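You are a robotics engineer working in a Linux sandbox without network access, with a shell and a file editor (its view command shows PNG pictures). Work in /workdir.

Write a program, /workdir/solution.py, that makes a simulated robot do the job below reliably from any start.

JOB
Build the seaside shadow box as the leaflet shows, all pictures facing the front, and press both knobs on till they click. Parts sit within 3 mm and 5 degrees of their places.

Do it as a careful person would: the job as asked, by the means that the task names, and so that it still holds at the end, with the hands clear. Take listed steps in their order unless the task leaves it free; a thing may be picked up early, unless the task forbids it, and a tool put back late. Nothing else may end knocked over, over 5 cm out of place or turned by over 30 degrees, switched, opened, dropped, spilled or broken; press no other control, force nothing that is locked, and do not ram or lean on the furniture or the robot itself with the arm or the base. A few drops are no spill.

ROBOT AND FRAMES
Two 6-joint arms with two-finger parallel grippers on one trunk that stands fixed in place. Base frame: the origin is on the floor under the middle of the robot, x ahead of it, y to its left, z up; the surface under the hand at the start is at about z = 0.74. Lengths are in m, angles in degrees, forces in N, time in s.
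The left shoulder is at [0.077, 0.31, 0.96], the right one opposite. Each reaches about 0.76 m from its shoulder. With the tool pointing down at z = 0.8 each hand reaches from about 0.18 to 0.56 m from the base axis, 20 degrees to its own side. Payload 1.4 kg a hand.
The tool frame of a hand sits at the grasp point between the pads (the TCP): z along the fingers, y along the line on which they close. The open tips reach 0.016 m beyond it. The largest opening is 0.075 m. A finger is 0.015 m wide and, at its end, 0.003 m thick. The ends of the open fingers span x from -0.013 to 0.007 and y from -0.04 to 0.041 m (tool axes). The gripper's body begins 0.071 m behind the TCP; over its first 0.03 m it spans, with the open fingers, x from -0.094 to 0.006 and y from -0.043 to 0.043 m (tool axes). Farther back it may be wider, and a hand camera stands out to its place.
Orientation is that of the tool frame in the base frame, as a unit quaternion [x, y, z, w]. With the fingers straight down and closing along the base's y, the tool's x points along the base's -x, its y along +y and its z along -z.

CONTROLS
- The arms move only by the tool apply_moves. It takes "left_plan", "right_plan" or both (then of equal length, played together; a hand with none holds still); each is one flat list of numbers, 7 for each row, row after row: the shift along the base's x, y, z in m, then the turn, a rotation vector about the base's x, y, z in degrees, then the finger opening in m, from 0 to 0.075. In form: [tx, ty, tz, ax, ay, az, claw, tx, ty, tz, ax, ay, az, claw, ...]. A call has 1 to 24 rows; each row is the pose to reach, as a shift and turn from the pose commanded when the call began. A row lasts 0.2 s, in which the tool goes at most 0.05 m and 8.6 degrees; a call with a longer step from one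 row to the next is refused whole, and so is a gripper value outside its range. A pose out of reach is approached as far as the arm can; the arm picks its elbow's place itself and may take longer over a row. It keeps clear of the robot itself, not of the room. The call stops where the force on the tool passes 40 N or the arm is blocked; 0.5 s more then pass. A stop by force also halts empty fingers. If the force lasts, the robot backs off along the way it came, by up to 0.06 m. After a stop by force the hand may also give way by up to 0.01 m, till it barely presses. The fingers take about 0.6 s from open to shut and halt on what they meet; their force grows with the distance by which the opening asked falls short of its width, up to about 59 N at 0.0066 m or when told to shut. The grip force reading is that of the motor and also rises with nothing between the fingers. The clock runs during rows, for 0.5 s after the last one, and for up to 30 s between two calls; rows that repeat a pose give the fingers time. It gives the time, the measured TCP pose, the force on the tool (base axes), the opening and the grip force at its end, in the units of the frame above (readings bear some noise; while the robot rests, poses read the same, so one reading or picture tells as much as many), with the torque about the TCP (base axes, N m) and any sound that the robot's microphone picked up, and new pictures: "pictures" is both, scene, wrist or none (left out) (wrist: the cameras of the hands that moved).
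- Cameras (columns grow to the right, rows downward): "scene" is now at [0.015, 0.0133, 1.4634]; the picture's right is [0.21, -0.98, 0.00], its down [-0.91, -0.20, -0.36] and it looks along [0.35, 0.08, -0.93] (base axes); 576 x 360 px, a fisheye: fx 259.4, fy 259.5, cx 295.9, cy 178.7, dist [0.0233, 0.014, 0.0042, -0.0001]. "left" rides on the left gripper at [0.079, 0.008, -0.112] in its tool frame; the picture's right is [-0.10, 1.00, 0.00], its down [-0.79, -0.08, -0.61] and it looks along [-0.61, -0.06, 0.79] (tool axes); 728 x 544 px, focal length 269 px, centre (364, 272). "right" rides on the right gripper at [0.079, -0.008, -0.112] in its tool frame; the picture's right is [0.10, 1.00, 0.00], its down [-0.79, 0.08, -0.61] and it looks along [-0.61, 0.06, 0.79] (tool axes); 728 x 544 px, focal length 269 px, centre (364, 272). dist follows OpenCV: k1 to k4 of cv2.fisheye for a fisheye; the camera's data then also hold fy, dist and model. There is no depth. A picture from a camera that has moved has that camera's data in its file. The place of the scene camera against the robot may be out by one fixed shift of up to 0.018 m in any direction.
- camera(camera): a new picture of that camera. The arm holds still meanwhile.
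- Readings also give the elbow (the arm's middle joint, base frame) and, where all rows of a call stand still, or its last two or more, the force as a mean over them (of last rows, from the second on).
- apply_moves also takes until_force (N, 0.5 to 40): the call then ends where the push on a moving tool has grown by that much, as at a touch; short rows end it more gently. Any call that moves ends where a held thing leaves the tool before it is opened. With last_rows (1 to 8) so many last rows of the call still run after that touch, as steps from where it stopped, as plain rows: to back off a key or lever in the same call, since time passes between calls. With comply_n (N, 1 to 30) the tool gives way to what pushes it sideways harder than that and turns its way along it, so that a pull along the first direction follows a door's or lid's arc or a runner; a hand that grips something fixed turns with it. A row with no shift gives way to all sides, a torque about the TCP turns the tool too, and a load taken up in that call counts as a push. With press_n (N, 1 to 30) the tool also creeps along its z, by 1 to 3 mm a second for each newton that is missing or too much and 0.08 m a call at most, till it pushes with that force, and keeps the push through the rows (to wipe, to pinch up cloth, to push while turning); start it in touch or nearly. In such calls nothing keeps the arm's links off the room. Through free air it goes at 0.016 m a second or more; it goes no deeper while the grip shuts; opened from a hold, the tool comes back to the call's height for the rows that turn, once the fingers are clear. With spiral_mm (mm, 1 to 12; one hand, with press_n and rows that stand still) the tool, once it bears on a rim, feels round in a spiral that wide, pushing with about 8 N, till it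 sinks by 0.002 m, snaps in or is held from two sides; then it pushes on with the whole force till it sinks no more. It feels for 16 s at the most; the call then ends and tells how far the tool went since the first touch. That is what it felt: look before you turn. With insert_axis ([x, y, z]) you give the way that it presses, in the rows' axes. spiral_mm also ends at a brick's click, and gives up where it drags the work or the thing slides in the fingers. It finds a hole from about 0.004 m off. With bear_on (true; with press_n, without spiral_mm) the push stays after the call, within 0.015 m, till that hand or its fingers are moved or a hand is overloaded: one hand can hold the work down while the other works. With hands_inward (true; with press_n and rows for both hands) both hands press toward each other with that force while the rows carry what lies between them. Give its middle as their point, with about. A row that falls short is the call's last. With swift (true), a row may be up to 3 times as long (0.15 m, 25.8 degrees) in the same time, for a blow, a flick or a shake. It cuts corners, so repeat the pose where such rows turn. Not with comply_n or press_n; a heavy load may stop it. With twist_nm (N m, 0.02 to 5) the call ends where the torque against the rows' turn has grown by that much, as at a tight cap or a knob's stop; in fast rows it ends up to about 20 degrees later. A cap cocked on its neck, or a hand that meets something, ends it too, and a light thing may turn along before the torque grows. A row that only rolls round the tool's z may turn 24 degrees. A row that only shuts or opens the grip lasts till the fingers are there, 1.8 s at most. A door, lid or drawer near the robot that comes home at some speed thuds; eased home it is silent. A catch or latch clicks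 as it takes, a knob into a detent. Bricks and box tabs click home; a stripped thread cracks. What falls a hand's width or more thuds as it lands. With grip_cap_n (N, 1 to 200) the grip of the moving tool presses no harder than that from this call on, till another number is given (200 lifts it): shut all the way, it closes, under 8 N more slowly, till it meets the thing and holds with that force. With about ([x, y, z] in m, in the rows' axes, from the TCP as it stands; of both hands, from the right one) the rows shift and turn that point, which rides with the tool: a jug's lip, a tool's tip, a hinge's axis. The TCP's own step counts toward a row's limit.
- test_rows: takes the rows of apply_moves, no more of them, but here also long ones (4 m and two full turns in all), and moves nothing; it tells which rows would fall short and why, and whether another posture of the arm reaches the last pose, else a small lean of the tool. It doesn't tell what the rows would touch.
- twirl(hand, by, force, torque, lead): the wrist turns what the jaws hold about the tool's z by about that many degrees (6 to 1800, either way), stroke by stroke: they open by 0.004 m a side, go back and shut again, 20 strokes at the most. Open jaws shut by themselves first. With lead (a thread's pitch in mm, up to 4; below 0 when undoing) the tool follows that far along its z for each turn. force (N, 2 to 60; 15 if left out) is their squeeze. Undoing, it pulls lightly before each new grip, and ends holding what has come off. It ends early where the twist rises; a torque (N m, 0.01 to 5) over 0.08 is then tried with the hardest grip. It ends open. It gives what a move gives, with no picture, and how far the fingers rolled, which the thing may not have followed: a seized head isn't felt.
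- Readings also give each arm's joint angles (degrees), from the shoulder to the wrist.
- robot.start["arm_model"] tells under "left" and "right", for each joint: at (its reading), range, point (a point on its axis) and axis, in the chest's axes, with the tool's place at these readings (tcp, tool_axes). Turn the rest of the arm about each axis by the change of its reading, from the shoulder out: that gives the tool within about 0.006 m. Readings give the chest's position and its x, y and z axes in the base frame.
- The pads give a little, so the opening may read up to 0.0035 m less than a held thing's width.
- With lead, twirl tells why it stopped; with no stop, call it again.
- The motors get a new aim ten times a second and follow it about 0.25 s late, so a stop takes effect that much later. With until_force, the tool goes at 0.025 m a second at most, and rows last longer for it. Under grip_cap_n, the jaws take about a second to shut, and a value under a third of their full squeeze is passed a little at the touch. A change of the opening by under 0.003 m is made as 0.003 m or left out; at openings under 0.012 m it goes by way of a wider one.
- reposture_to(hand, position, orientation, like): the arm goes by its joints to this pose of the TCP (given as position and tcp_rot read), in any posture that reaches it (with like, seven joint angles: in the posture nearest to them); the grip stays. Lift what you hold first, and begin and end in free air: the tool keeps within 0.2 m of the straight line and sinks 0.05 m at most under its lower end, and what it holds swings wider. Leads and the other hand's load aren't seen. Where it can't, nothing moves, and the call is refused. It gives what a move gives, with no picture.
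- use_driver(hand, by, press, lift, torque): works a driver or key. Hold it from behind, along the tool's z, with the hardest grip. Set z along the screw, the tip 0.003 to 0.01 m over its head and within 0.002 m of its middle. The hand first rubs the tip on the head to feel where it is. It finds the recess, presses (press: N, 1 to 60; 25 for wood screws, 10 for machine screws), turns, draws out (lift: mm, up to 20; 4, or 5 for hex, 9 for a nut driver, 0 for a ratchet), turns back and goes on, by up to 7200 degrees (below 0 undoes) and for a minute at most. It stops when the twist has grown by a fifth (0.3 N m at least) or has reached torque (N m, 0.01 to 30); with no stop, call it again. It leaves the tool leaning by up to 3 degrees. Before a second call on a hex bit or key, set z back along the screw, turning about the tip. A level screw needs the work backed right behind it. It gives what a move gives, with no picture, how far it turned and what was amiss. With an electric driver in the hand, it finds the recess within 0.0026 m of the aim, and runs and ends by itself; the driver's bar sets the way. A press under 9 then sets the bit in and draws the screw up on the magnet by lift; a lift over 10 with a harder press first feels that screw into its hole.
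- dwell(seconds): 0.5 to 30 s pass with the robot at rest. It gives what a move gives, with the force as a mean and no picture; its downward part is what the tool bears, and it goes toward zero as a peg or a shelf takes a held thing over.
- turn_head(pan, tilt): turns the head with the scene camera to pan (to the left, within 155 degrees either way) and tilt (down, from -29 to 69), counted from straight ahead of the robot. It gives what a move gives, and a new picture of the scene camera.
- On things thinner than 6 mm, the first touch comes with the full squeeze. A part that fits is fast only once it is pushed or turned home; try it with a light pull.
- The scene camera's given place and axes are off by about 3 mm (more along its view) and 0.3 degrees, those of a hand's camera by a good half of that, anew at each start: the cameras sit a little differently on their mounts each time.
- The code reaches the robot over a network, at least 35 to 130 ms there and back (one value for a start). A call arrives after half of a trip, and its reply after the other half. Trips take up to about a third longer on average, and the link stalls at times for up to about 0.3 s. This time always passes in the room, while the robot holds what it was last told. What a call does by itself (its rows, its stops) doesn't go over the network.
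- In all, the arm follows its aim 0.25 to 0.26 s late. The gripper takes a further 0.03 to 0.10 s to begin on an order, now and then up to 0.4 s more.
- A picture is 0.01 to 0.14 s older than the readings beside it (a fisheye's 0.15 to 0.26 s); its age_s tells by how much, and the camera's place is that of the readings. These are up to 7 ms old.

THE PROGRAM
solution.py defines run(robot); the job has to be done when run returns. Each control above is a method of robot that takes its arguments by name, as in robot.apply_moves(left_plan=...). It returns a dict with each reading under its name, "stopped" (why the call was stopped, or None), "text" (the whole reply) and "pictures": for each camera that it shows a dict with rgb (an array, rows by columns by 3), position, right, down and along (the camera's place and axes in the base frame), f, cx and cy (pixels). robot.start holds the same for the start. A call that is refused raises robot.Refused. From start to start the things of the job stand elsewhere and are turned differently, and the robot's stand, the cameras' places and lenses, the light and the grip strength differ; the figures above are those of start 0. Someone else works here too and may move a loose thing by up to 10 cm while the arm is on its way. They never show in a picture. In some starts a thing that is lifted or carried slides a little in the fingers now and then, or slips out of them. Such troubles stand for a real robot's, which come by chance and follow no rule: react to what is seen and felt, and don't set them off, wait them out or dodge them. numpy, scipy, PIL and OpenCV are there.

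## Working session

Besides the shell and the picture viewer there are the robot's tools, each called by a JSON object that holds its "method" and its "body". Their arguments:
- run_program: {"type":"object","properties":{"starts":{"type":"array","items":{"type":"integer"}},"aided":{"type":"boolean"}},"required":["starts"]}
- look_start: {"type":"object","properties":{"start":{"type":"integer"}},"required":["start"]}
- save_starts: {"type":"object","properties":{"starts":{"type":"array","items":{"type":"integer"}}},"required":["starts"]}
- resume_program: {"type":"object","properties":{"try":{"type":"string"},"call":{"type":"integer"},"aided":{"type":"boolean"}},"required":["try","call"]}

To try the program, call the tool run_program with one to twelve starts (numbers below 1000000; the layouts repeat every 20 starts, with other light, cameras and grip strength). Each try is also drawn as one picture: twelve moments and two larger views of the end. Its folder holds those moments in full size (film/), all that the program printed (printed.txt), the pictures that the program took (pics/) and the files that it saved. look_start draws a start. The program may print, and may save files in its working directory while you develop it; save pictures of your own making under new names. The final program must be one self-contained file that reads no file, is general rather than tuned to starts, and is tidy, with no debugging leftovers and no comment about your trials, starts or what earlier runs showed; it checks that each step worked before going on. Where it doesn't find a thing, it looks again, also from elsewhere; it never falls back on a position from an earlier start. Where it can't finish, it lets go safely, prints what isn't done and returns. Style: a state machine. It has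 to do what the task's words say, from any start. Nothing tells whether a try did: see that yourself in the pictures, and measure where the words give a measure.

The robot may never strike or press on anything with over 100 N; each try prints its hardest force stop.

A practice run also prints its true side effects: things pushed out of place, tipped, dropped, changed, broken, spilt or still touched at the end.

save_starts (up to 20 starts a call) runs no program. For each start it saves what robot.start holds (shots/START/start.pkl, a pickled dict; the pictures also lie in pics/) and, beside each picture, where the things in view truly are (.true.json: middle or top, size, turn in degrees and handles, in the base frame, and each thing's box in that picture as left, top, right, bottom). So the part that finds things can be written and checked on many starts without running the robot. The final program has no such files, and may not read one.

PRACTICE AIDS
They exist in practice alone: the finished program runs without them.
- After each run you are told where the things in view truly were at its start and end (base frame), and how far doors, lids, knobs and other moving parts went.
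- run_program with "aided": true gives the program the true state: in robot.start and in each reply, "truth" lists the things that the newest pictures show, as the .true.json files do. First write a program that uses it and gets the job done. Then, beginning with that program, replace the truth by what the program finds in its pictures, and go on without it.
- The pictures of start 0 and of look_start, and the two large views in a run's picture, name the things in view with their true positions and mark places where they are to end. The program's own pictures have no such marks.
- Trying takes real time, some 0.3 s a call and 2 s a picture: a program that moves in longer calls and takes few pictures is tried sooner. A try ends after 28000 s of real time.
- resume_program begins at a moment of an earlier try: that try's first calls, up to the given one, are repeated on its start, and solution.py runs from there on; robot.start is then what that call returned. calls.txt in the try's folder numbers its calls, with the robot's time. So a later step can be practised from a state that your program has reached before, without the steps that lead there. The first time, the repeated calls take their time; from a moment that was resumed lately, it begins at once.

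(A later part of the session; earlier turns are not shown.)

{"method": "run_program", "body": {"starts": [0,1,2,3,4,5,6,7,8,9], "aided": true}}

```text
start 0: the program ran to its end; ended at 10 s after 3 calls; force stops 0; side effects: none; picture: runs/008_start0/film.png
truly, at the start (base frame, m): shadow box frame middle [0.357, -0.117, 0.8], turned 119.0 degrees; surf cutout middle [0.278, 0.306, 0.76], turned -92.0 degrees; beach hut cutout middle [0.274, 0.159, 0.77], turned -92.0 degrees; boat cutout middle [0.329, 0.157, 0.778], turned -92.0 degrees; wave cutout middle [0.333, 0.304, 0.765], turned -92.0 degrees; pier cutout middle [0.394, 0.315, 0.778], turned -92.0 degrees; lighthouse cutout middle [0.389, 0.145, 0.791], turned -92.0 degrees; big wheel cutout middle [0.391, 0.225, 0.791], turned -92.0 degrees; striped side panel middle [0.468, 0.304, 0.792], turned -92.0 degrees; striped side panel middle [0.465, 0.172, 0.792], turned -92.0 degrees; sky panel middle [0.501, -0.369, 0.792], turned -91.0 degrees; clear pane middle [0.446, -0.368, 0.792], turned -91.0 degrees; top frame middle [0.303, -0.344, 0.77], turned 141.0 degrees; corner knob middle [0.301, -0.481, 0.756], turned 65.0 degrees; corner knob middle [0.463, -0.497, 0.756], turned 167.0 degrees; cutout board middle [0.382, 0.241, 0.75], turned -92.0 degrees
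truly, at the end (base frame, m): shadow box frame middle [0.357, -0.117, 0.8], turned 119.0 degrees; surf cutout middle [0.278, 0.306, 0.76], turned -92.0 degrees; beach hut cutout middle [0.274, 0.159, 0.77], turned -92.0 degrees; boat cutout middle [0.329, 0.157, 0.778], turned -92.0 degrees; wave cutout middle [0.333, 0.304, 0.765], turned -92.0 degrees; pier cutout middle [0.394, 0.315, 0.778], turned -92.0 degrees; lighthouse cutout middle [0.389, 0.145, 0.791], turned -92.0 degrees; big wheel cutout middle [0.391, 0.225, 0.791], turned -92.0 degrees; striped side panel middle [0.468, 0.304, 0.792], turned -92.0 degrees; striped side panel middle [0.465, 0.172, 0.792], turned -92.0 degrees; sky panel middle [0.501, -0.369, 0.792], turned -91.0 degrees; clear pane middle [0.446, -0.368, 0.792], turned -91.0 degrees; top frame middle [0.303, -0.344, 0.77], turned 141.0 degrees; corner knob middle [0.301, -0.481, 0.756], turned 65.0 degrees; corner knob middle [0.463, -0.497, 0.756], turned 167.0 degrees; panel board middle [0.385, -0.396, 0.75], turned -91.0 degrees
left [-5.470e+01 -2.200e+00  1.039e+02  7.770e+01  8.980e+01  1.000e-01] (array([-0.0017,  0.0003, -0.0025]), array([-0.006391  ,  0.00794598,  0.00401525]))
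right [-55.3  -2.3 104.3  77.7  90.7  -0.3] (array([ 0.0033,  0.0009, -0.0009]), array([ 0.00971948, -0.00731414,  0.00045592]))
time: 10.3
left_position: [0.1876, 0.4796, 0.9925]
left_tcp_rot: [-0.46, 0.888, 0.001, 0.005]
left_contact_force: [0.4, 0.0, 0.5]
left_wrist_torque: [-0.02, 0.02, 0.0]
left_width: 0.02
left_grip_force: 0.0
left_joint angles: [-54.7, -2.3, 0.0, 103.9, 77.7, 89.8, 0.1]
left_elbow: [0.066, 0.3081, 1.2239]
right_position: [0.1827, -0.4809, 0.9909]
right_tcp_rot: [0.462, 0.887, -0.006, -0.001]
right_contact_force: [1.2, -0.7, 1.4]
right_wrist_torque: [0.0, 0.08, -0.03]
right_width: 0.02
right_grip_force: 0.0
right_joint angles: [-55.3, -2.3, 0.0, 104.3, 77.7, 90.7, -0.3]
right_elbow: [0.065, -0.308, 1.224]
chest position: [0.0, -0.0002, 0.9601]
chest axes: [[1.0, 0.0, 0.0], [0.0, 1.0, 0.0], [0.0, 0.0, 1.0]]
head pan, tilt: [-0.1, 58.1] 7.8821120262146

start 1: the program ran to its end; ended at 10 s after 3 calls; force stops 0; side effects: none; picture: runs/008_start1/film.png
truly, at the start (base frame, m): shadow box frame middle [0.527, -0.14, 0.8], turned -23.0 degrees; surf cutout middle [0.389, 0.238, 0.76], turned -92.0 degrees; beach hut cutout middle [0.384, 0.091, 0.77], turned -92.0 degrees; boat cutout middle [0.439, 0.09, 0.778], turned -92.0 degrees; wave cutout middle [0.444, 0.237, 0.765], turned -92.0 degrees; pier cutout middle [0.504, 0.248, 0.778], turned -92.0 degrees; lighthouse cutout middle [0.499, 0.078, 0.791], turned -92.0 degrees; big wheel cutout middle [0.502, 0.158, 0.791], turned -92.0 degrees; striped side panel middle [0.579, 0.236, 0.792], turned -92.0 degrees; striped side panel middle [0.575, 0.104, 0.792], turned -92.0 degrees; sky panel middle [0.594, -0.396, 0.792], turned -83.0 degrees; clear pane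 middle [0.539, -0.402, 0.792], turned -83.0 degrees; top frame middle [0.409, -0.392, 0.769], turned -29.0 degrees; corner knob middle [0.411, -0.553, 0.756], turned -83.0 degrees; corner knob middle [0.459, -0.538, 0.756], turned 110.0 degrees; panel board middle [0.483, -0.439, 0.75], turned -83.0 degrees
truly, at the end (base frame, m): shadow box frame middle [0.527, -0.14, 0.8], turned -23.0 degrees; surf cutout middle [0.389, 0.238, 0.76], turned -92.0 degrees; beach hut cutout middle [0.384, 0.091, 0.77], turned -92.0 degrees; boat cutout middle [0.439, 0.09, 0.778], turned -92.0 degrees; wave cutout middle [0.444, 0.237, 0.765], turned -92.0 degrees; pier cutout middle [0.504, 0.248, 0.778], turned -92.0 degrees; lighthouse cutout middle [0.499, 0.078, 0.791], turned -92.0 degrees; big wheel cutout middle [0.502, 0.158, 0.791], turned -92.0 degrees; striped side panel middle [0.579, 0.236, 0.792], turned -92.0 degrees; striped side panel middle [0.575, 0.104, 0.792], turned -92.0 degrees; sky panel middle [0.594, -0.396, 0.792], turned -83.0 degrees; clear pane middle [0.539, -0.402, 0.792], turned -83.0 degrees; top frame middle [0.409, -0.392, 0.769], turned -29.0 degrees; corner knob middle [0.411, -0.553, 0.756], turned -83.0 degrees; corner knob middle [0.459, -0.538, 0.756], turned 110.0 degrees; panel board middle [0.483, -0.439, 0.75], turned -83.0 degrees
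left [-5.510e+01 -1.800e+00  1.037e+02  7.800e+01  8.990e+01 -1.000e-01] (array([-1.0e-04, -7.0e-04, -1.6e-03]), array([-0.0009234 ,  0.00177383, -0.00045592]))
right [-54.9  -2.  103.7  77.8  90.4   0. ] (array([ 0.0001,  0.0014, -0.0022]), array([ 0.01072081, -0.00106981, -0.00131851]))
time: 10.4
left_position: [0.1857, 0.4809, 0.9915]
left_tcp_rot: [-0.463, 0.886, -0.001, 0.002]
left_contact_force: [0.9, 1.4, 1.2]
left_wrist_torque: [-0.02, 0.03, -0.01]
left_width: 0.0206
left_grip_force: 0.0
left_joint angles: [-55.2, -1.8, 0.0, 103.7, 77.9, 89.8, -0.1]
left_elbow: [0.0671, 0.3099, 1.224]
right_position: [0.1858, -0.4814, 0.9922]
right_tcp_rot: [0.461, 0.887, -0.005, 0.002]
right_contact_force: [1.5, -0.3, 0.8]
right_wrist_torque: [-0.01, 0.03, -0.04]
right_width: 0.0203
right_grip_force: 0.1
right_joint angles: [-54.9, -2.0, 0.0, 103.8, 77.8, 90.4, 0.0]
right_elbow: [0.0659, -0.309, 1.224]
chest position: [-0.0002, -0.0001, 0.96]
chest axes: [[1.0, 0.0, 0.0], [0.0, 1.0, 0.0], [0.0, 0.0, 1.0]]
head pan, tilt: [0.0, 58.1] 8.929825782775879

start 2: the program ran to its end; ended at 12 s after 4 calls; force stops 0; side effects: none; picture: runs/008_start2/film.png
truly, at the start (base frame, m): shadow box frame middle [0.378, -0.082, 0.8], turned -69.0 degrees; surf cutout middle [0.231, 0.247, 0.76], turned -88.0 degrees; beach hut cutout middle [0.236, 0.1, 0.77], turned -88.0 degrees; boat cutout middle [0.291, 0.102, 0.778], turned -88.0 degrees; wave cutout middle [0.286, 0.249, 0.765], turned -88.0 degrees; pier cutout middle [0.346, 0.264, 0.778], turned -88.0 degrees; lighthouse cutout middle [0.351, 0.094, 0.791], turned -88.0 degrees; big wheel cutout middle [0.349, 0.174, 0.791], turned -88.0 degrees; striped side panel middle [0.421, 0.257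, 0.792], turned -88.0 degrees; striped side panel middle [0.425, 0.125, 0.792], turned -88.0 degrees; sky panel middle [0.456, -0.392, 0.792], turned -92.0 degrees; clear pane middle [0.401, -0.39, 0.792], turned -92.0 degrees; top frame middle [0.294, -0.301, 0.761], turned -179.0 degrees; corner knob middle [0.309, -0.524, 0.756], turned -21.0 degrees; corner knob middle [0.417, -0.527, 0.756], turned -94.0 degrees; cutout board middle [0.338, 0.188, 0.75], turned -88.0 degrees
truly, at the end (base frame, m): shadow box frame middle [0.378, -0.082, 0.8], turned -69.0 degrees; surf cutout middle [0.231, 0.247, 0.76], turned -88.0 degrees; beach hut cutout middle [0.236, 0.1, 0.77], turned -88.0 degrees; boat cutout middle [0.291, 0.102, 0.778], turned -88.0 degrees; wave cutout middle [0.286, 0.249, 0.765], turned -88.0 degrees; pier cutout middle [0.346, 0.264, 0.778], turned -88.0 degrees; lighthouse cutout middle [0.351, 0.094, 0.791], turned -88.0 degrees; big wheel cutout middle [0.349, 0.174, 0.791], turned -88.0 degrees; striped side panel middle [0.421, 0.257, 0.792], turned -88.0 degrees; striped side panel middle [0.425, 0.125, 0.792], turned -88.0 degrees; sky panel middle [0.456, -0.392, 0.792], turned -92.0 degrees; clear pane middle [0.401, -0.39, 0.792], turned -92.0 degrees; top frame middle [0.294, -0.301, 0.761], turned -179.0 degrees; corner knob middle [0.309, -0.524, 0.756], turned -21.0 degrees; corner knob middle [0.417, -0.527, 0.756], turned -94.0 degrees; panel board middle [0.34, -0.417, 0.75], turned -92.0 degrees
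left [-5.490e+01 -2.500e+00  1.041e+02  7.780e+01  8.980e+01 -1.000e-01] (array([-0.0003,  0.0012, -0.002 ]), array([-0.006391  ,  0.00794598,  0.00401525]))
right [-54.6  -2.2 104.1  77.7  90.5   0.2] (array([-0.0004, -0.0002, -0.0015]), array([ 0.01249582, -0.00199369, -0.00579177]))
time: 11.9
left_position: [0.1862, 0.4787, 0.992]
left_tcp_rot: [-0.46, 0.888, 0.001, 0.005]
left_contact_force: [1.4, 0.7, -0.7]
left_wrist_torque: [0.01, 0.03, 0.01]
left_width: 0.0202
left_grip_force: 0.1
left_joint angles: [-54.9, -2.5, 0.0, 104.2, 77.8, 89.8, -0.1]
left_elbow: [0.065, 0.3069, 1.2241]
right_position: [0.1864, -0.4798, 0.9914]
right_tcp_rot: [0.459, 0.888, -0.006, 0.001]
right_contact_force: [1.8, -1.4, 1.8]
right_wrist_torque: [0.02, -0.02, -0.03]
right_width: 0.0198
right_grip_force: 0.0
right_joint angles: [-54.6, -2.2, 0.0, 104.1, 77.7, 90.5, 0.2]
right_elbow: [0.066, -0.308, 1.2241]
chest position: [0.0, -0.0001, 0.9599]
chest axes: [[1.0, 0.0, 0.0], [0.0, 1.0, 0.0], [0.0, 0.0, 1.0]]
head pan, tilt: [0.0, 58.1] 9.263636112213135

start 3: the program ran to its end; ended at 9 s after 3 calls; force stops 0; side effects: none; picture: runs/008_start3/film.png
truly, at the start (base frame, m): shadow box frame middle [0.444, -0.122, 0.8], turned -64.0 degrees; surf cutout middle [0.292, 0.251, 0.76], turned -89.0 degrees; beach hut cutout middle [0.295, 0.104, 0.77], turned -89.0 degrees; boat cutout middle [0.35, 0.105, 0.778], turned -89.0 degrees; wave cutout middle [0.347, 0.252, 0.765], turned -89.0 degrees; pier cutout middle [0.407, 0.266, 0.778], turned -89.0 degrees; lighthouse cutout middle [0.41, 0.096, 0.791], turned -89.0 degrees; big wheel cutout middle [0.409, 0.176, 0.791], turned -89.0 degrees; striped side panel middle [0.482, 0.259, 0.792], turned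 -89.0 degrees; striped side panel middle [0.485, 0.127, 0.792], turned -89.0 degrees; sky panel middle [0.474, -0.415, 0.792], turned -92.0 degrees; clear pane middle [0.419, -0.413, 0.792], turned -92.0 degrees; top frame middle [0.26, -0.4, 0.768], turned -23.0 degrees; corner knob middle [0.297, -0.55, 0.756], turned 101.0 degrees; corner knob middle [0.349, -0.563, 0.756], turned 125.0 degrees; panel board middle [0.358, -0.441, 0.75], turned -92.0 degrees
truly, at the end (base frame, m): shadow box frame middle [0.444, -0.122, 0.8], turned -64.0 degrees; surf cutout middle [0.292, 0.251, 0.76], turned -89.0 degrees; beach hut cutout middle [0.295, 0.104, 0.77], turned -89.0 degrees; boat cutout middle [0.35, 0.105, 0.778], turned -89.0 degrees; wave cutout middle [0.347, 0.252, 0.765], turned -89.0 degrees; pier cutout middle [0.407, 0.266, 0.778], turned -89.0 degrees; lighthouse cutout middle [0.41, 0.096, 0.791], turned -89.0 degrees; big wheel cutout middle [0.409, 0.176, 0.791], turned -89.0 degrees; striped side panel middle [0.482, 0.259, 0.792], turned -89.0 degrees; striped side panel middle [0.485, 0.127, 0.792], turned -89.0 degrees; sky panel middle [0.474, -0.415, 0.792], turned -92.0 degrees; clear pane middle [0.419, -0.413, 0.792], turned -92.0 degrees; top frame middle [0.26, -0.4, 0.768], turned -23.0 degrees; corner knob middle [0.297, -0.55, 0.756], turned 101.0 degrees; corner knob middle [0.349, -0.563, 0.756], turned 125.0 degrees; panel board middle [0.358, -0.441, 0.75], turned -92.0 degrees
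left [-5.460e+01 -1.800e+00  1.039e+02  7.760e+01  8.990e+01  1.000e-01] (array([-0.0024,  0.0003, -0.0007]), array([-0.00184771,  0.00354942,  0.00579184]))
right [-54.8  -2.1 103.6  78.   90.1   0.2] (array([-1.10000000e-03, -5.55111512e-17, -2.60000000e-03]), array([ 0.00809538,  0.00255246, -0.00131851]))
time: 9.0
left_position: [0.1875, 0.4791, 0.9913]
left_tcp_rot: [-0.461, 0.887, 0.0, 0.005]
left_contact_force: [1.4, 1.2, 0.4]
left_wrist_torque: [-0.05, 0.05, -0.01]
left_width: 0.0202
left_grip_force: 0.0
left_joint angles: [-54.7, -2.3, 0.0, 104.2, 77.6, 89.8, 0.1]
left_elbow: [0.065, 0.3079, 1.2241]
right_position: [0.1868, -0.4802, 0.9926]
right_tcp_rot: [0.462, 0.887, -0.003, 0.003]
right_contact_force: [1.5, -0.7, 0.2]
right_wrist_torque: [0.01, 0.03, 0.02]
right_width: 0.0198
right_grip_force: 0.1
right_joint angles: [-54.8, -2.1, 0.0, 103.6, 78.0, 90.1, 0.2]
right_elbow: [0.0661, -0.3091, 1.2242]
chest position: [0.0, 0.0, 0.9601]
chest axes: [[1.0, 0.0, 0.0], [0.0, 1.0, 0.0], [0.0, 0.0, 1.0]]
head pan, tilt: [-0.1, 58.0] 7.134616851806641

start 4: the program ran to its end; ended at 12 s after 4 calls; force stops 0; side effects: none; picture: runs/008_start4/film.png
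truly, at the start (base frame, m): shadow box frame middle [0.462, 0.087, 0.8], turned -83.0 degrees; surf cutout middle [0.344, 0.413, 0.76], turned -91.0 degrees; beach hut cutout middle [0.341, 0.266, 0.77], turned -91.0 degrees; boat cutout middle [0.396, 0.265, 0.778], turned -91.0 degrees; wave cutout middle [0.399, 0.412, 0.765], turned -91.0 degrees; pier cutout middle [0.46, 0.423, 0.778], turned -91.0 degrees; lighthouse cutout middle [0.456, 0.253, 0.791], turned -91.0 degrees; big wheel cutout middle [0.458, 0.333, 0.791], turned -91.0 degrees; striped side panel middle [0.534, 0.413, 0.792], turned -91.0 degrees; striped side panel middle [0.532, 0.281, 0.792], turned -91.0 degrees; sky panel middle [0.52, -0.203, 0.792], turned -91.0 degrees; clear pane middle [0.465, -0.201, 0.792], turned -91.0 degrees; top frame middle [0.298, -0.136, 0.764], turned -105.0 degrees; corner knob middle [0.318, -0.333, 0.756], turned -91.0 degrees; corner knob middle [0.383, -0.335, 0.756], turned -91.0 degrees; panel board middle [0.405, -0.23, 0.75], turned -91.0 degrees
truly, at the end (base frame, m): shadow box frame middle [0.462, 0.087, 0.8], turned -83.0 degrees; surf cutout middle [0.344, 0.413, 0.76], turned -91.0 degrees; beach hut cutout middle [0.341, 0.266, 0.77], turned -91.0 degrees; boat cutout middle [0.396, 0.265, 0.778], turned -91.0 degrees; wave cutout middle [0.399, 0.412, 0.765], turned -91.0 degrees; pier cutout middle [0.46, 0.423, 0.778], turned -91.0 degrees; lighthouse cutout middle [0.456, 0.253, 0.791], turned -91.0 degrees; big wheel cutout middle [0.458, 0.333, 0.791], turned -91.0 degrees; striped side panel middle [0.534, 0.413, 0.792], turned -91.0 degrees; striped side panel middle [0.532, 0.281, 0.792], turned -91.0 degrees; sky panel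 middle [0.52, -0.203, 0.792], turned -91.0 degrees; clear pane middle [0.465, -0.201, 0.792], turned -91.0 degrees; top frame middle [0.298, -0.136, 0.764], turned -105.0 degrees; corner knob middle [0.318, -0.333, 0.756], turned -91.0 degrees; corner knob middle [0.383, -0.335, 0.756], turned -91.0 degrees; red tape gun middle [0.449, -0.578, 0.769], turned 0.0 degrees
left [-5.490e+01 -2.300e+00  1.043e+02  7.750e+01  8.980e+01 -1.000e-01] (array([-0.0007,  0.0006, -0.0008]), array([-0.00639394,  0.00794963,  0.00579179]))
right [-5.50e+01 -2.30e+00  1.04e+02  7.79e+01  9.01e+01 -1.00e-01] (array([ 0.0007, -0.0002, -0.0023]), array([0.00631783, 0.00347469, 0.00045592]))
time: 11.8
left_position: [0.1865, 0.4793, 0.9908]
left_tcp_rot: [-0.46, 0.888, 0.001, 0.005]
left_contact_force: [0.6, 0.5, 0.7]
left_wrist_torque: [0.0, -0.02, -0.01]
left_width: 0.0205
left_grip_force: 0.1
left_joint angles: [-54.9, -2.3, 0.0, 104.3, 77.5, 89.8, -0.1]
left_elbow: [0.065, 0.308, 1.2239]
right_position: [0.1853, -0.4798, 0.9923]
right_tcp_rot: [0.462, 0.887, -0.002, 0.003]
right_contact_force: [1.5, -1.3, 0.9]
right_wrist_torque: [0.0, 0.02, -0.04]
right_width: 0.0201
right_grip_force: 0.1
right_joint angles: [-55.1, -2.3, 0.0, 104.0, 77.9, 90.1, -0.1]
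right_elbow: [0.065, -0.308, 1.2241]
chest position: [-0.0001, -0.0001, 0.96]
chest axes: [[1.0, 0.0, 0.0], [0.0, 1.0, 0.0], [0.0, 0.0, 1.0]]
head pan, tilt: [0.0, 58.0] 7.985248804092407

start 5: the program ran to its end; ended at 14 s after 5 calls; force stops 0; side effects: none; picture: runs/008_start5/film.png
truly, at the start (base frame, m): shadow box frame middle [0.423, -0.071, 0.8], turned 174.0 degrees; surf cutout middle [0.278, 0.316, 0.76], turned -91.0 degrees; beach hut cutout middle [0.277, 0.169, 0.77], turned -91.0 degrees; boat cutout middle [0.332, 0.168, 0.778], turned -91.0 degrees; wave cutout middle [0.333, 0.315, 0.765], turned -91.0 degrees; pier cutout middle [0.394, 0.328, 0.778], turned -91.0 degrees; lighthouse cutout middle [0.392, 0.158, 0.791], turned -91.0 degrees; big wheel cutout middle [0.393, 0.238, 0.791], turned -91.0 degrees; striped side panel middle [0.468, 0.318, 0.792], turned -91.0 degrees; striped side panel middle [0.467, 0.186, 0.792], turned -91.0 degrees; sky panel middle [0.501, -0.283, 0.792], turned -84.0 degrees; clear pane middle [0.447, -0.288, 0.792], turned -84.0 degrees; top frame middle [0.251, -0.322, 0.763], turned 96.0 degrees; corner knob middle [0.305, -0.455, 0.756], turned -33.0 degrees; corner knob middle [0.38, -0.431, 0.756], turned -84.0 degrees; cutout board middle [0.383, 0.253, 0.75], turned -91.0 degrees
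truly, at the end (base frame, m): shadow box frame middle [0.423, -0.071, 0.8], turned 174.0 degrees; surf cutout middle [0.278, 0.316, 0.76], turned -91.0 degrees; beach hut cutout middle [0.277, 0.169, 0.77], turned -91.0 degrees; boat cutout middle [0.332, 0.168, 0.778], turned -91.0 degrees; wave cutout middle [0.333, 0.315, 0.765], turned -91.0 degrees; pier cutout middle [0.394, 0.328, 0.778], turned -91.0 degrees; lighthouse cutout middle [0.392, 0.158, 0.791], turned -91.0 degrees; big wheel cutout middle [0.393, 0.238, 0.791], turned -91.0 degrees; striped side panel middle [0.468, 0.318, 0.792], turned -91.0 degrees; striped side panel middle [0.467, 0.186, 0.792], turned -91.0 degrees; sky panel middle [0.501, -0.283, 0.792], turned -84.0 degrees; clear pane middle [0.447, -0.288, 0.792], turned -84.0 degrees; top frame middle [0.251, -0.322, 0.763], turned 96.0 degrees; corner knob middle [0.305, -0.455, 0.756], turned -33.0 degrees; corner knob middle [0.38, -0.431, 0.756], turned -84.0 degrees; panel board middle [0.39, -0.324, 0.75], turned -84.0 degrees
left [-55.1  -2.1 103.7  77.8  90.3  -0.3] (array([ 2.77555756e-17, -2.00000000e-03, -2.60000000e-03]), array([-0.01256303,  0.00247839,  0.00401523]))
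right [-54.9  -2.4 103.9  77.9  90.7  -0.2] (array([ 0.0014,  0.001 , -0.003 ]), array([ 0.01604505, -0.00384134, -0.00579171]))
time: 13.9
left_position: [0.1857, 0.4818, 0.9924]
left_tcp_rot: [-0.46, 0.888, 0.005, 0.004]
left_contact_force: [1.0, 0.8, 1.0]
left_wrist_torque: [0.02, 0.0, -0.02]
left_width: 0.0206
left_grip_force: 0.0
left_joint angles: [-55.1, -2.1, 0.0, 103.7, 77.8, 90.3, -0.3]
left_elbow: [0.066, 0.3079, 1.224]
right_position: [0.1845, -0.481, 0.9929]
right_tcp_rot: [0.459, 0.888, -0.008, 0.002]
right_contact_force: [-0.1, -1.1, 0.4]
right_wrist_torque: [0.01, 0.02, 0.01]
right_width: 0.0197
right_grip_force: 0.0
right_joint angles: [-54.9, -2.4, 0.0, 103.9, 77.9, 90.7, -0.2]
right_elbow: [0.0651, -0.3069, 1.224]
chest position: [-0.0, 0.0, 0.9599]
chest axes: [[1.0, 0.0, 0.0], [0.0, 1.0, 0.0], [0.0, 0.0, 1.0]]
head pan, tilt: [-0.1, 57.9] 12.103575944900513

start 6: the program ran to its end; ended at 10 s after 3 calls; force stops 0; side effects: none; picture: runs/008_start6/film.png
truly, at the start (base frame, m): shadow box frame middle [0.512, -0.172, 0.8], turned 33.0 degrees; surf cutout middle [0.377, 0.203, 0.76], turned -88.0 degrees; beach hut cutout middle [0.383, 0.057, 0.77], turned -88.0 degrees; boat cutout middle [0.438, 0.059, 0.778], turned -88.0 degrees; wave cutout middle [0.432, 0.206, 0.765], turned -88.0 degrees; pier cutout middle [0.491, 0.221, 0.778], turned -88.0 degrees; lighthouse cutout middle [0.498, 0.051, 0.791], turned -88.0 degrees; big wheel cutout middle [0.495, 0.131, 0.791], turned -88.0 degrees; striped side panel middle [0.567, 0.215, 0.792], turned -88.0 degrees; striped side panel middle [0.572, 0.083, 0.792], turned -88.0 degrees; sky panel middle [0.584, -0.405, 0.792], turned -88.0 degrees; clear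 pane middle [0.529, -0.407, 0.792], turned -88.0 degrees; top frame middle [0.38, -0.391, 0.766], turned -177.0 degrees; corner knob middle [0.395, -0.567, 0.756], turned 34.0 degrees; corner knob middle [0.437, -0.558, 0.756], turned 23.0 degrees; panel board middle [0.47, -0.439, 0.75], turned -88.0 degrees
truly, at the end (base frame, m): shadow box frame middle [0.512, -0.172, 0.8], turned 33.0 degrees; surf cutout middle [0.377, 0.203, 0.76], turned -88.0 degrees; beach hut cutout middle [0.383, 0.057, 0.77], turned -88.0 degrees; boat cutout middle [0.438, 0.059, 0.778], turned -88.0 degrees; wave cutout middle [0.432, 0.206, 0.765], turned -88.0 degrees; pier cutout middle [0.491, 0.221, 0.778], turned -88.0 degrees; lighthouse cutout middle [0.498, 0.051, 0.791], turned -88.0 degrees; big wheel cutout middle [0.495, 0.131, 0.791], turned -88.0 degrees; striped side panel middle [0.567, 0.215, 0.792], turned -88.0 degrees; striped side panel middle [0.572, 0.083, 0.792], turned -88.0 degrees; sky panel middle [0.584, -0.405, 0.792], turned -88.0 degrees; clear pane middle [0.529, -0.407, 0.792], turned -88.0 degrees; top frame middle [0.38, -0.391, 0.766], turned -177.0 degrees; corner knob middle [0.395, -0.567, 0.756], turned 34.0 degrees; corner knob middle [0.437, -0.558, 0.756], turned 23.0 degrees; panel board middle [0.47, -0.439, 0.75], turned -88.0 degrees
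left [-54.9  -1.9 103.9  77.8  89.7   0. ] (array([-0.0013,  0.0005, -0.0012]), array([-0.00099636,  0.00624488, -0.00045592]))
right [-55.1  -2.4 104.   77.8  90.   -0.3] (array([ 0.0004,  0.0004, -0.0025]), array([ 0.00816487,  0.00702255, -0.00401525]))
time: 9.7
left_position: [0.1871, 0.4794, 0.9912]
left_tcp_rot: [-0.462, 0.887, -0.001, 0.003]
left_contact_force: [1.4, 1.0, 0.7]
left_wrist_torque: [0.03, 0.02, -0.03]
left_width: 0.0205
left_grip_force: 0.1
left_joint angles: [-54.9, -1.9, 0.0, 104.0, 77.8, 89.7, 0.0]
left_elbow: [0.066, 0.3091, 1.224]
right_position: [0.1856, -0.4804, 0.9925]
right_tcp_rot: [0.46, 0.888, -0.002, 0.005]
right_contact_force: [0.7, -1.2, 1.1]
right_wrist_torque: [0.0, -0.02, -0.03]
right_width: 0.0195
right_grip_force: 0.1
right_joint angles: [-55.1, -2.4, 0.0, 104.0, 77.8, 90.0, -0.3]
right_elbow: [0.065, -0.307, 1.2241]
chest position: [0.0001, -0.0001, 0.9599]
chest axes: [[1.0, 0.0, 0.0], [0.0, 1.0, 0.0], [0.0, 0.0, 1.0]]
head pan, tilt: [-0.1, 58.1] 7.877830743789673

start 7: the program ran to its end; ended at 13 s after 5 calls; force stops 0; side effects: none; picture: runs/008_start7/film.png
truly, at the start (base frame, m): shadow box frame middle [0.385, -0.056, 0.8], turned 139.0 degrees; surf cutout middle [0.233, 0.314, 0.76], turned -87.0 degrees; beach hut cutout middle [0.24, 0.167, 0.77], turned -87.0 degrees; boat cutout middle [0.295, 0.17, 0.778], turned -87.0 degrees; wave cutout middle [0.288, 0.317, 0.765], turned -87.0 degrees; pier cutout middle [0.347, 0.332, 0.778], turned -87.0 degrees; lighthouse cutout middle [0.355, 0.163, 0.791], turned -87.0 degrees; big wheel cutout middle [0.351, 0.243, 0.791], turned -87.0 degrees; striped side panel middle [0.422, 0.327, 0.792], turned -87.0 degrees; striped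 side panel middle [0.429, 0.195, 0.792], turned -87.0 degrees; sky panel middle [0.433, -0.336, 0.792], turned -83.0 degrees; clear pane middle [0.379, -0.343, 0.792], turned -83.0 degrees; top frame middle [0.238, -0.275, 0.761], turned 172.0 degrees; corner knob middle [0.277, -0.491, 0.756], turned -63.0 degrees; corner knob middle [0.315, -0.487, 0.756], turned -83.0 degrees; cutout board middle [0.341, 0.257, 0.75], turned -87.0 degrees
truly, at the end (base frame, m): shadow box frame middle [0.385, -0.056, 0.8], turned 139.0 degrees; surf cutout middle [0.233, 0.314, 0.76], turned -87.0 degrees; beach hut cutout middle [0.24, 0.167, 0.77], turned -87.0 degrees; boat cutout middle [0.295, 0.17, 0.778], turned -87.0 degrees; wave cutout middle [0.288, 0.317, 0.765], turned -87.0 degrees; pier cutout middle [0.347, 0.332, 0.778], turned -87.0 degrees; lighthouse cutout middle [0.355, 0.163, 0.791], turned -87.0 degrees; big wheel cutout middle [0.351, 0.243, 0.791], turned -87.0 degrees; striped side panel middle [0.422, 0.327, 0.792], turned -87.0 degrees; striped side panel middle [0.429, 0.195, 0.792], turned -87.0 degrees; sky panel middle [0.433, -0.336, 0.792], turned -83.0 degrees; clear pane middle [0.379, -0.343, 0.792], turned -83.0 degrees; top frame middle [0.238, -0.275, 0.761], turned 172.0 degrees; corner knob middle [0.277, -0.491, 0.756], turned -63.0 degrees; corner knob middle [0.315, -0.487, 0.756], turned -83.0 degrees; panel board middle [0.323, -0.38, 0.75], turned -83.0 degrees
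left [-55.2  -1.9 104.1  77.5  90.   -0.2] (array([ 0.0003, -0.0011, -0.0003]), array([-0.00454192,  0.00439605, -0.00222872]))
right [-5.490e+01 -1.800e+00  1.035e+02  7.790e+01  8.990e+01  1.000e-01] (array([-0.0015,  0.0009, -0.0024]), array([0.00277019, 0.00532148, 0.00045592]))
time: 13.4
left_position: [0.1857, 0.481, 0.9904]
left_tcp_rot: [-0.463, 0.887, 0.001, 0.003]
left_contact_force: [0.4, 0.6, 0.0]
left_wrist_torque: [0.03, 0.03, 0.03]
left_width: 0.0198
left_grip_force: 0.0
left_joint angles: [-55.2, -1.9, 0.0, 104.1, 77.5, 90.0, -0.2]
left_elbow: [0.0661, 0.309, 1.2242]
right_position: [0.1875, -0.4809, 0.9923]
right_tcp_rot: [0.462, 0.887, 0.0, 0.003]
right_contact_force: [1.2, -1.0, 0.8]
right_wrist_torque: [-0.02, -0.02, -0.05]
right_width: 0.0198
right_grip_force: 0.1
right_joint angles: [-54.9, -1.8, 0.0, 103.5, 77.9, 89.9, 0.1]
right_elbow: [0.067, -0.3099, 1.224]
chest position: [0.0, -0.0001, 0.96]
chest axes: [[1.0, 0.0, 0.0], [0.0, 1.0, 0.0], [0.0, 0.0, 1.0]]
head pan, tilt: [0.0, 58.1] 9.787067890167236

start 8: the program ran to its end; ended at 9 s after 3 calls; force stops 0; side effects: none; picture: runs/008_start8/film.png
truly, at the start (base frame, m): shadow box frame middle [0.475, 0.075, 0.8], turned -93.0 degrees; surf cutout middle [0.331, 0.394, 0.76], turned -92.0 degrees; beach hut cutout middle [0.326, 0.247, 0.77], turned -92.0 degrees; boat cutout middle [0.381, 0.245, 0.778], turned -92.0 degrees; wave cutout middle [0.386, 0.392, 0.765], turned -92.0 degrees; pier cutout middle [0.447, 0.403, 0.778], turned -92.0 degrees; lighthouse cutout middle [0.44, 0.233, 0.791], turned -92.0 degrees; big wheel cutout middle [0.443, 0.313, 0.791], turned -92.0 degrees; striped side panel middle [0.521, 0.391, 0.792], turned -92.0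 degrees; striped side panel middle [0.516, 0.259, 0.792], turned -92.0 degrees; sky panel middle [0.557, -0.223, 0.792], turned -91.0 degrees; clear pane middle [0.502, -0.223, 0.792], turned -91.0 degrees; top frame middle [0.36, -0.192, 0.769], turned 129.0 degrees; corner knob middle [0.355, -0.356, 0.756], turned -91.0 degrees; corner knob middle [0.515, -0.339, 0.756], turned -171.0 degrees; panel board middle [0.442, -0.252, 0.75], turned -91.0 degrees
truly, at the end (base frame, m): shadow box frame middle [0.475, 0.075, 0.8], turned -93.0 degrees; surf cutout middle [0.331, 0.394, 0.76], turned -92.0 degrees; beach hut cutout middle [0.326, 0.247, 0.77], turned -92.0 degrees; boat cutout middle [0.381, 0.245, 0.778], turned -92.0 degrees; wave cutout middle [0.386, 0.392, 0.765], turned -92.0 degrees; pier cutout middle [0.447, 0.403, 0.778], turned -92.0 degrees; lighthouse cutout middle [0.44, 0.233, 0.791], turned -92.0 degrees; big wheel cutout middle [0.443, 0.313, 0.791], turned -92.0 degrees; striped side panel middle [0.521, 0.391, 0.792], turned -92.0 degrees; striped side panel middle [0.516, 0.259, 0.792], turned -92.0 degrees; sky panel middle [0.557, -0.223, 0.792], turned -91.0 degrees; clear pane middle [0.502, -0.223, 0.792], turned -91.0 degrees; top frame middle [0.36, -0.192, 0.769], turned 129.0 degrees; corner knob middle [0.355, -0.356, 0.756], turned -91.0 degrees; corner knob middle [0.515, -0.339, 0.756], turned -171.0 degrees; red tape gun middle [0.449, -0.577, 0.769], turned 0.0 degrees
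left [-54.9  -2.4 104.3  77.6  89.7   0. ] (array([-0.0008,  0.0015, -0.0013]), array([-0.00284314,  0.00979248, -0.00045592]))
right [-54.8  -2.2 104.   77.6  89.9   0.2] (array([-0.0014, -0.0001, -0.0016]), array([0.00816458, 0.0070223 , 0.00045592]))
time: 9.1
left_position: [0.1866, 0.4785, 0.9913]
left_tcp_rot: [-0.462, 0.887, -0.001, 0.005]
left_contact_force: [1.2, 0.6, 0.7]
left_wrist_torque: [0.04, 0.01, 0.0]
left_width: 0.0198
left_grip_force: 0.1
left_joint angles: [-54.9, -2.4, 0.0, 104.3, 77.7, 89.7, 0.1]
left_elbow: [0.0649, 0.3069, 1.2241]
right_position: [0.1874, -0.4799, 0.9916]
right_tcp_rot: [0.462, 0.887, -0.002, 0.005]
right_contact_force: [1.3, -1.6, 0.5]
right_wrist_torque: [-0.01, -0.02, 0.04]
right_width: 0.0194
right_grip_force: 0.1
right_joint angles: [-54.8, -2.2, 0.0, 104.1, 77.6, 89.9, 0.2]
right_elbow: [0.0662, -0.308, 1.2239]
chest position: [-0.0002, 0.0, 0.96]
chest axes: [[1.0, 0.0, 0.0], [0.0, 1.0, 0.0], [0.0, 0.0, 1.0]]
head pan, tilt: [0.0, 57.9] 7.178685188293457

start 9: the program ran to its end; ended at 12 s after 4 calls; force stops 0; side effects: none; picture: runs/008_start9/film.png
truly, at the start (base frame, m): shadow box frame middle [0.456, -0.013, 0.8], turned -132.0 degrees; surf cutout middle [0.33, 0.399, 0.76], turned -89.0 degrees; beach hut cutout middle [0.332, 0.252, 0.77], turned -89.0 degrees; boat cutout middle [0.387, 0.253, 0.778], turned -89.0 degrees; wave cutout middle [0.385, 0.4, 0.765], turned -89.0 degrees; pier cutout middle [0.445, 0.413, 0.778], turned -89.0 degrees; lighthouse cutout middle [0.447, 0.243, 0.791], turned -89.0 degrees; big wheel cutout middle [0.446, 0.323, 0.791], turned -89.0 degrees; striped side panel middle [0.52, 0.405, 0.792], turned -89.0 degrees; striped side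 panel middle [0.522, 0.273, 0.792], turned -89.0 degrees; sky panel middle [0.539, -0.291, 0.792], turned -92.0 degrees; clear pane middle [0.484, -0.289, 0.792], turned -92.0 degrees; top frame middle [0.351, -0.221, 0.761], turned -179.0 degrees; corner knob middle [0.313, -0.416, 0.756], turned 60.0 degrees; corner knob middle [0.48, -0.417, 0.756], turned 9.0 degrees; panel board middle [0.422, -0.316, 0.75], turned -92.0 degrees
truly, at the end (base frame, m): shadow box frame middle [0.456, -0.013, 0.8], turned -132.0 degrees; surf cutout middle [0.33, 0.399, 0.76], turned -89.0 degrees; beach hut cutout middle [0.332, 0.252, 0.77], turned -89.0 degrees; boat cutout middle [0.387, 0.253, 0.778], turned -89.0 degrees; wave cutout middle [0.385, 0.4, 0.765], turned -89.0 degrees; pier cutout middle [0.445, 0.413, 0.778], turned -89.0 degrees; lighthouse cutout middle [0.447, 0.243, 0.791], turned -89.0 degrees; big wheel cutout middle [0.446, 0.323, 0.791], turned -89.0 degrees; striped side panel middle [0.52, 0.405, 0.792], turned -89.0 degrees; striped side panel middle [0.522, 0.273, 0.792], turned -89.0 degrees; sky panel middle [0.539, -0.291, 0.792], turned -92.0 degrees; clear pane middle [0.484, -0.289, 0.792], turned -92.0 degrees; top frame middle [0.351, -0.221, 0.761], turned -179.0 degrees; corner knob middle [0.313, -0.416, 0.756], turned 60.0 degrees; corner knob middle [0.48, -0.417, 0.756], turned 9.0 degrees; cutout board middle [0.436, 0.338, 0.75], turned -89.0 degrees
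left [-55.   -2.  104.   77.7  89.8  -0.2] (array([-0.0007, -0.0003, -0.0012]), array([-0.00369371,  0.00709554,  0.00401526]))
right [-55.3  -2.7 104.6  77.6  90.    0. ] (array([ 0.0021, -0.0011, -0.0009]), array([0.00632052, 0.00347616, 0.00315448]))
time: 11.6
left_position: [0.1866, 0.4802, 0.9911]
left_tcp_rot: [-0.46, 0.888, 0.0, 0.003]
left_contact_force: [1.6, 0.9, 0.4]
left_wrist_torque: [0.04, -0.02, 0.0]
left_width: 0.0204
left_grip_force: 0.0
left_joint angles: [-55.0, -2.0, 0.0, 104.0, 77.7, 89.8, -0.2]
left_elbow: [0.066, 0.3091, 1.2239]
right_position: [0.1839, -0.4789, 0.9909]
right_tcp_rot: [0.463, 0.886, -0.002, 0.003]
right_contact_force: [0.8, -0.4, 1.0]
right_wrist_torque: [-0.03, 0.03, -0.01]
right_width: 0.0204
right_grip_force: 0.1
right_joint angles: [-55.3, -2.7, 0.0, 104.6, 77.6, 90.0, 0.0]
right_elbow: [0.064, -0.3061, 1.2239]
chest position: [-0.0001, 0.0, 0.96]
chest axes: [[1.0, 0.0, 0.0], [0.0, 1.0, 0.0], [0.0, 0.0, 1.0]]
head pan, tilt: [0.0, 58.0] 9.413252592086792
```

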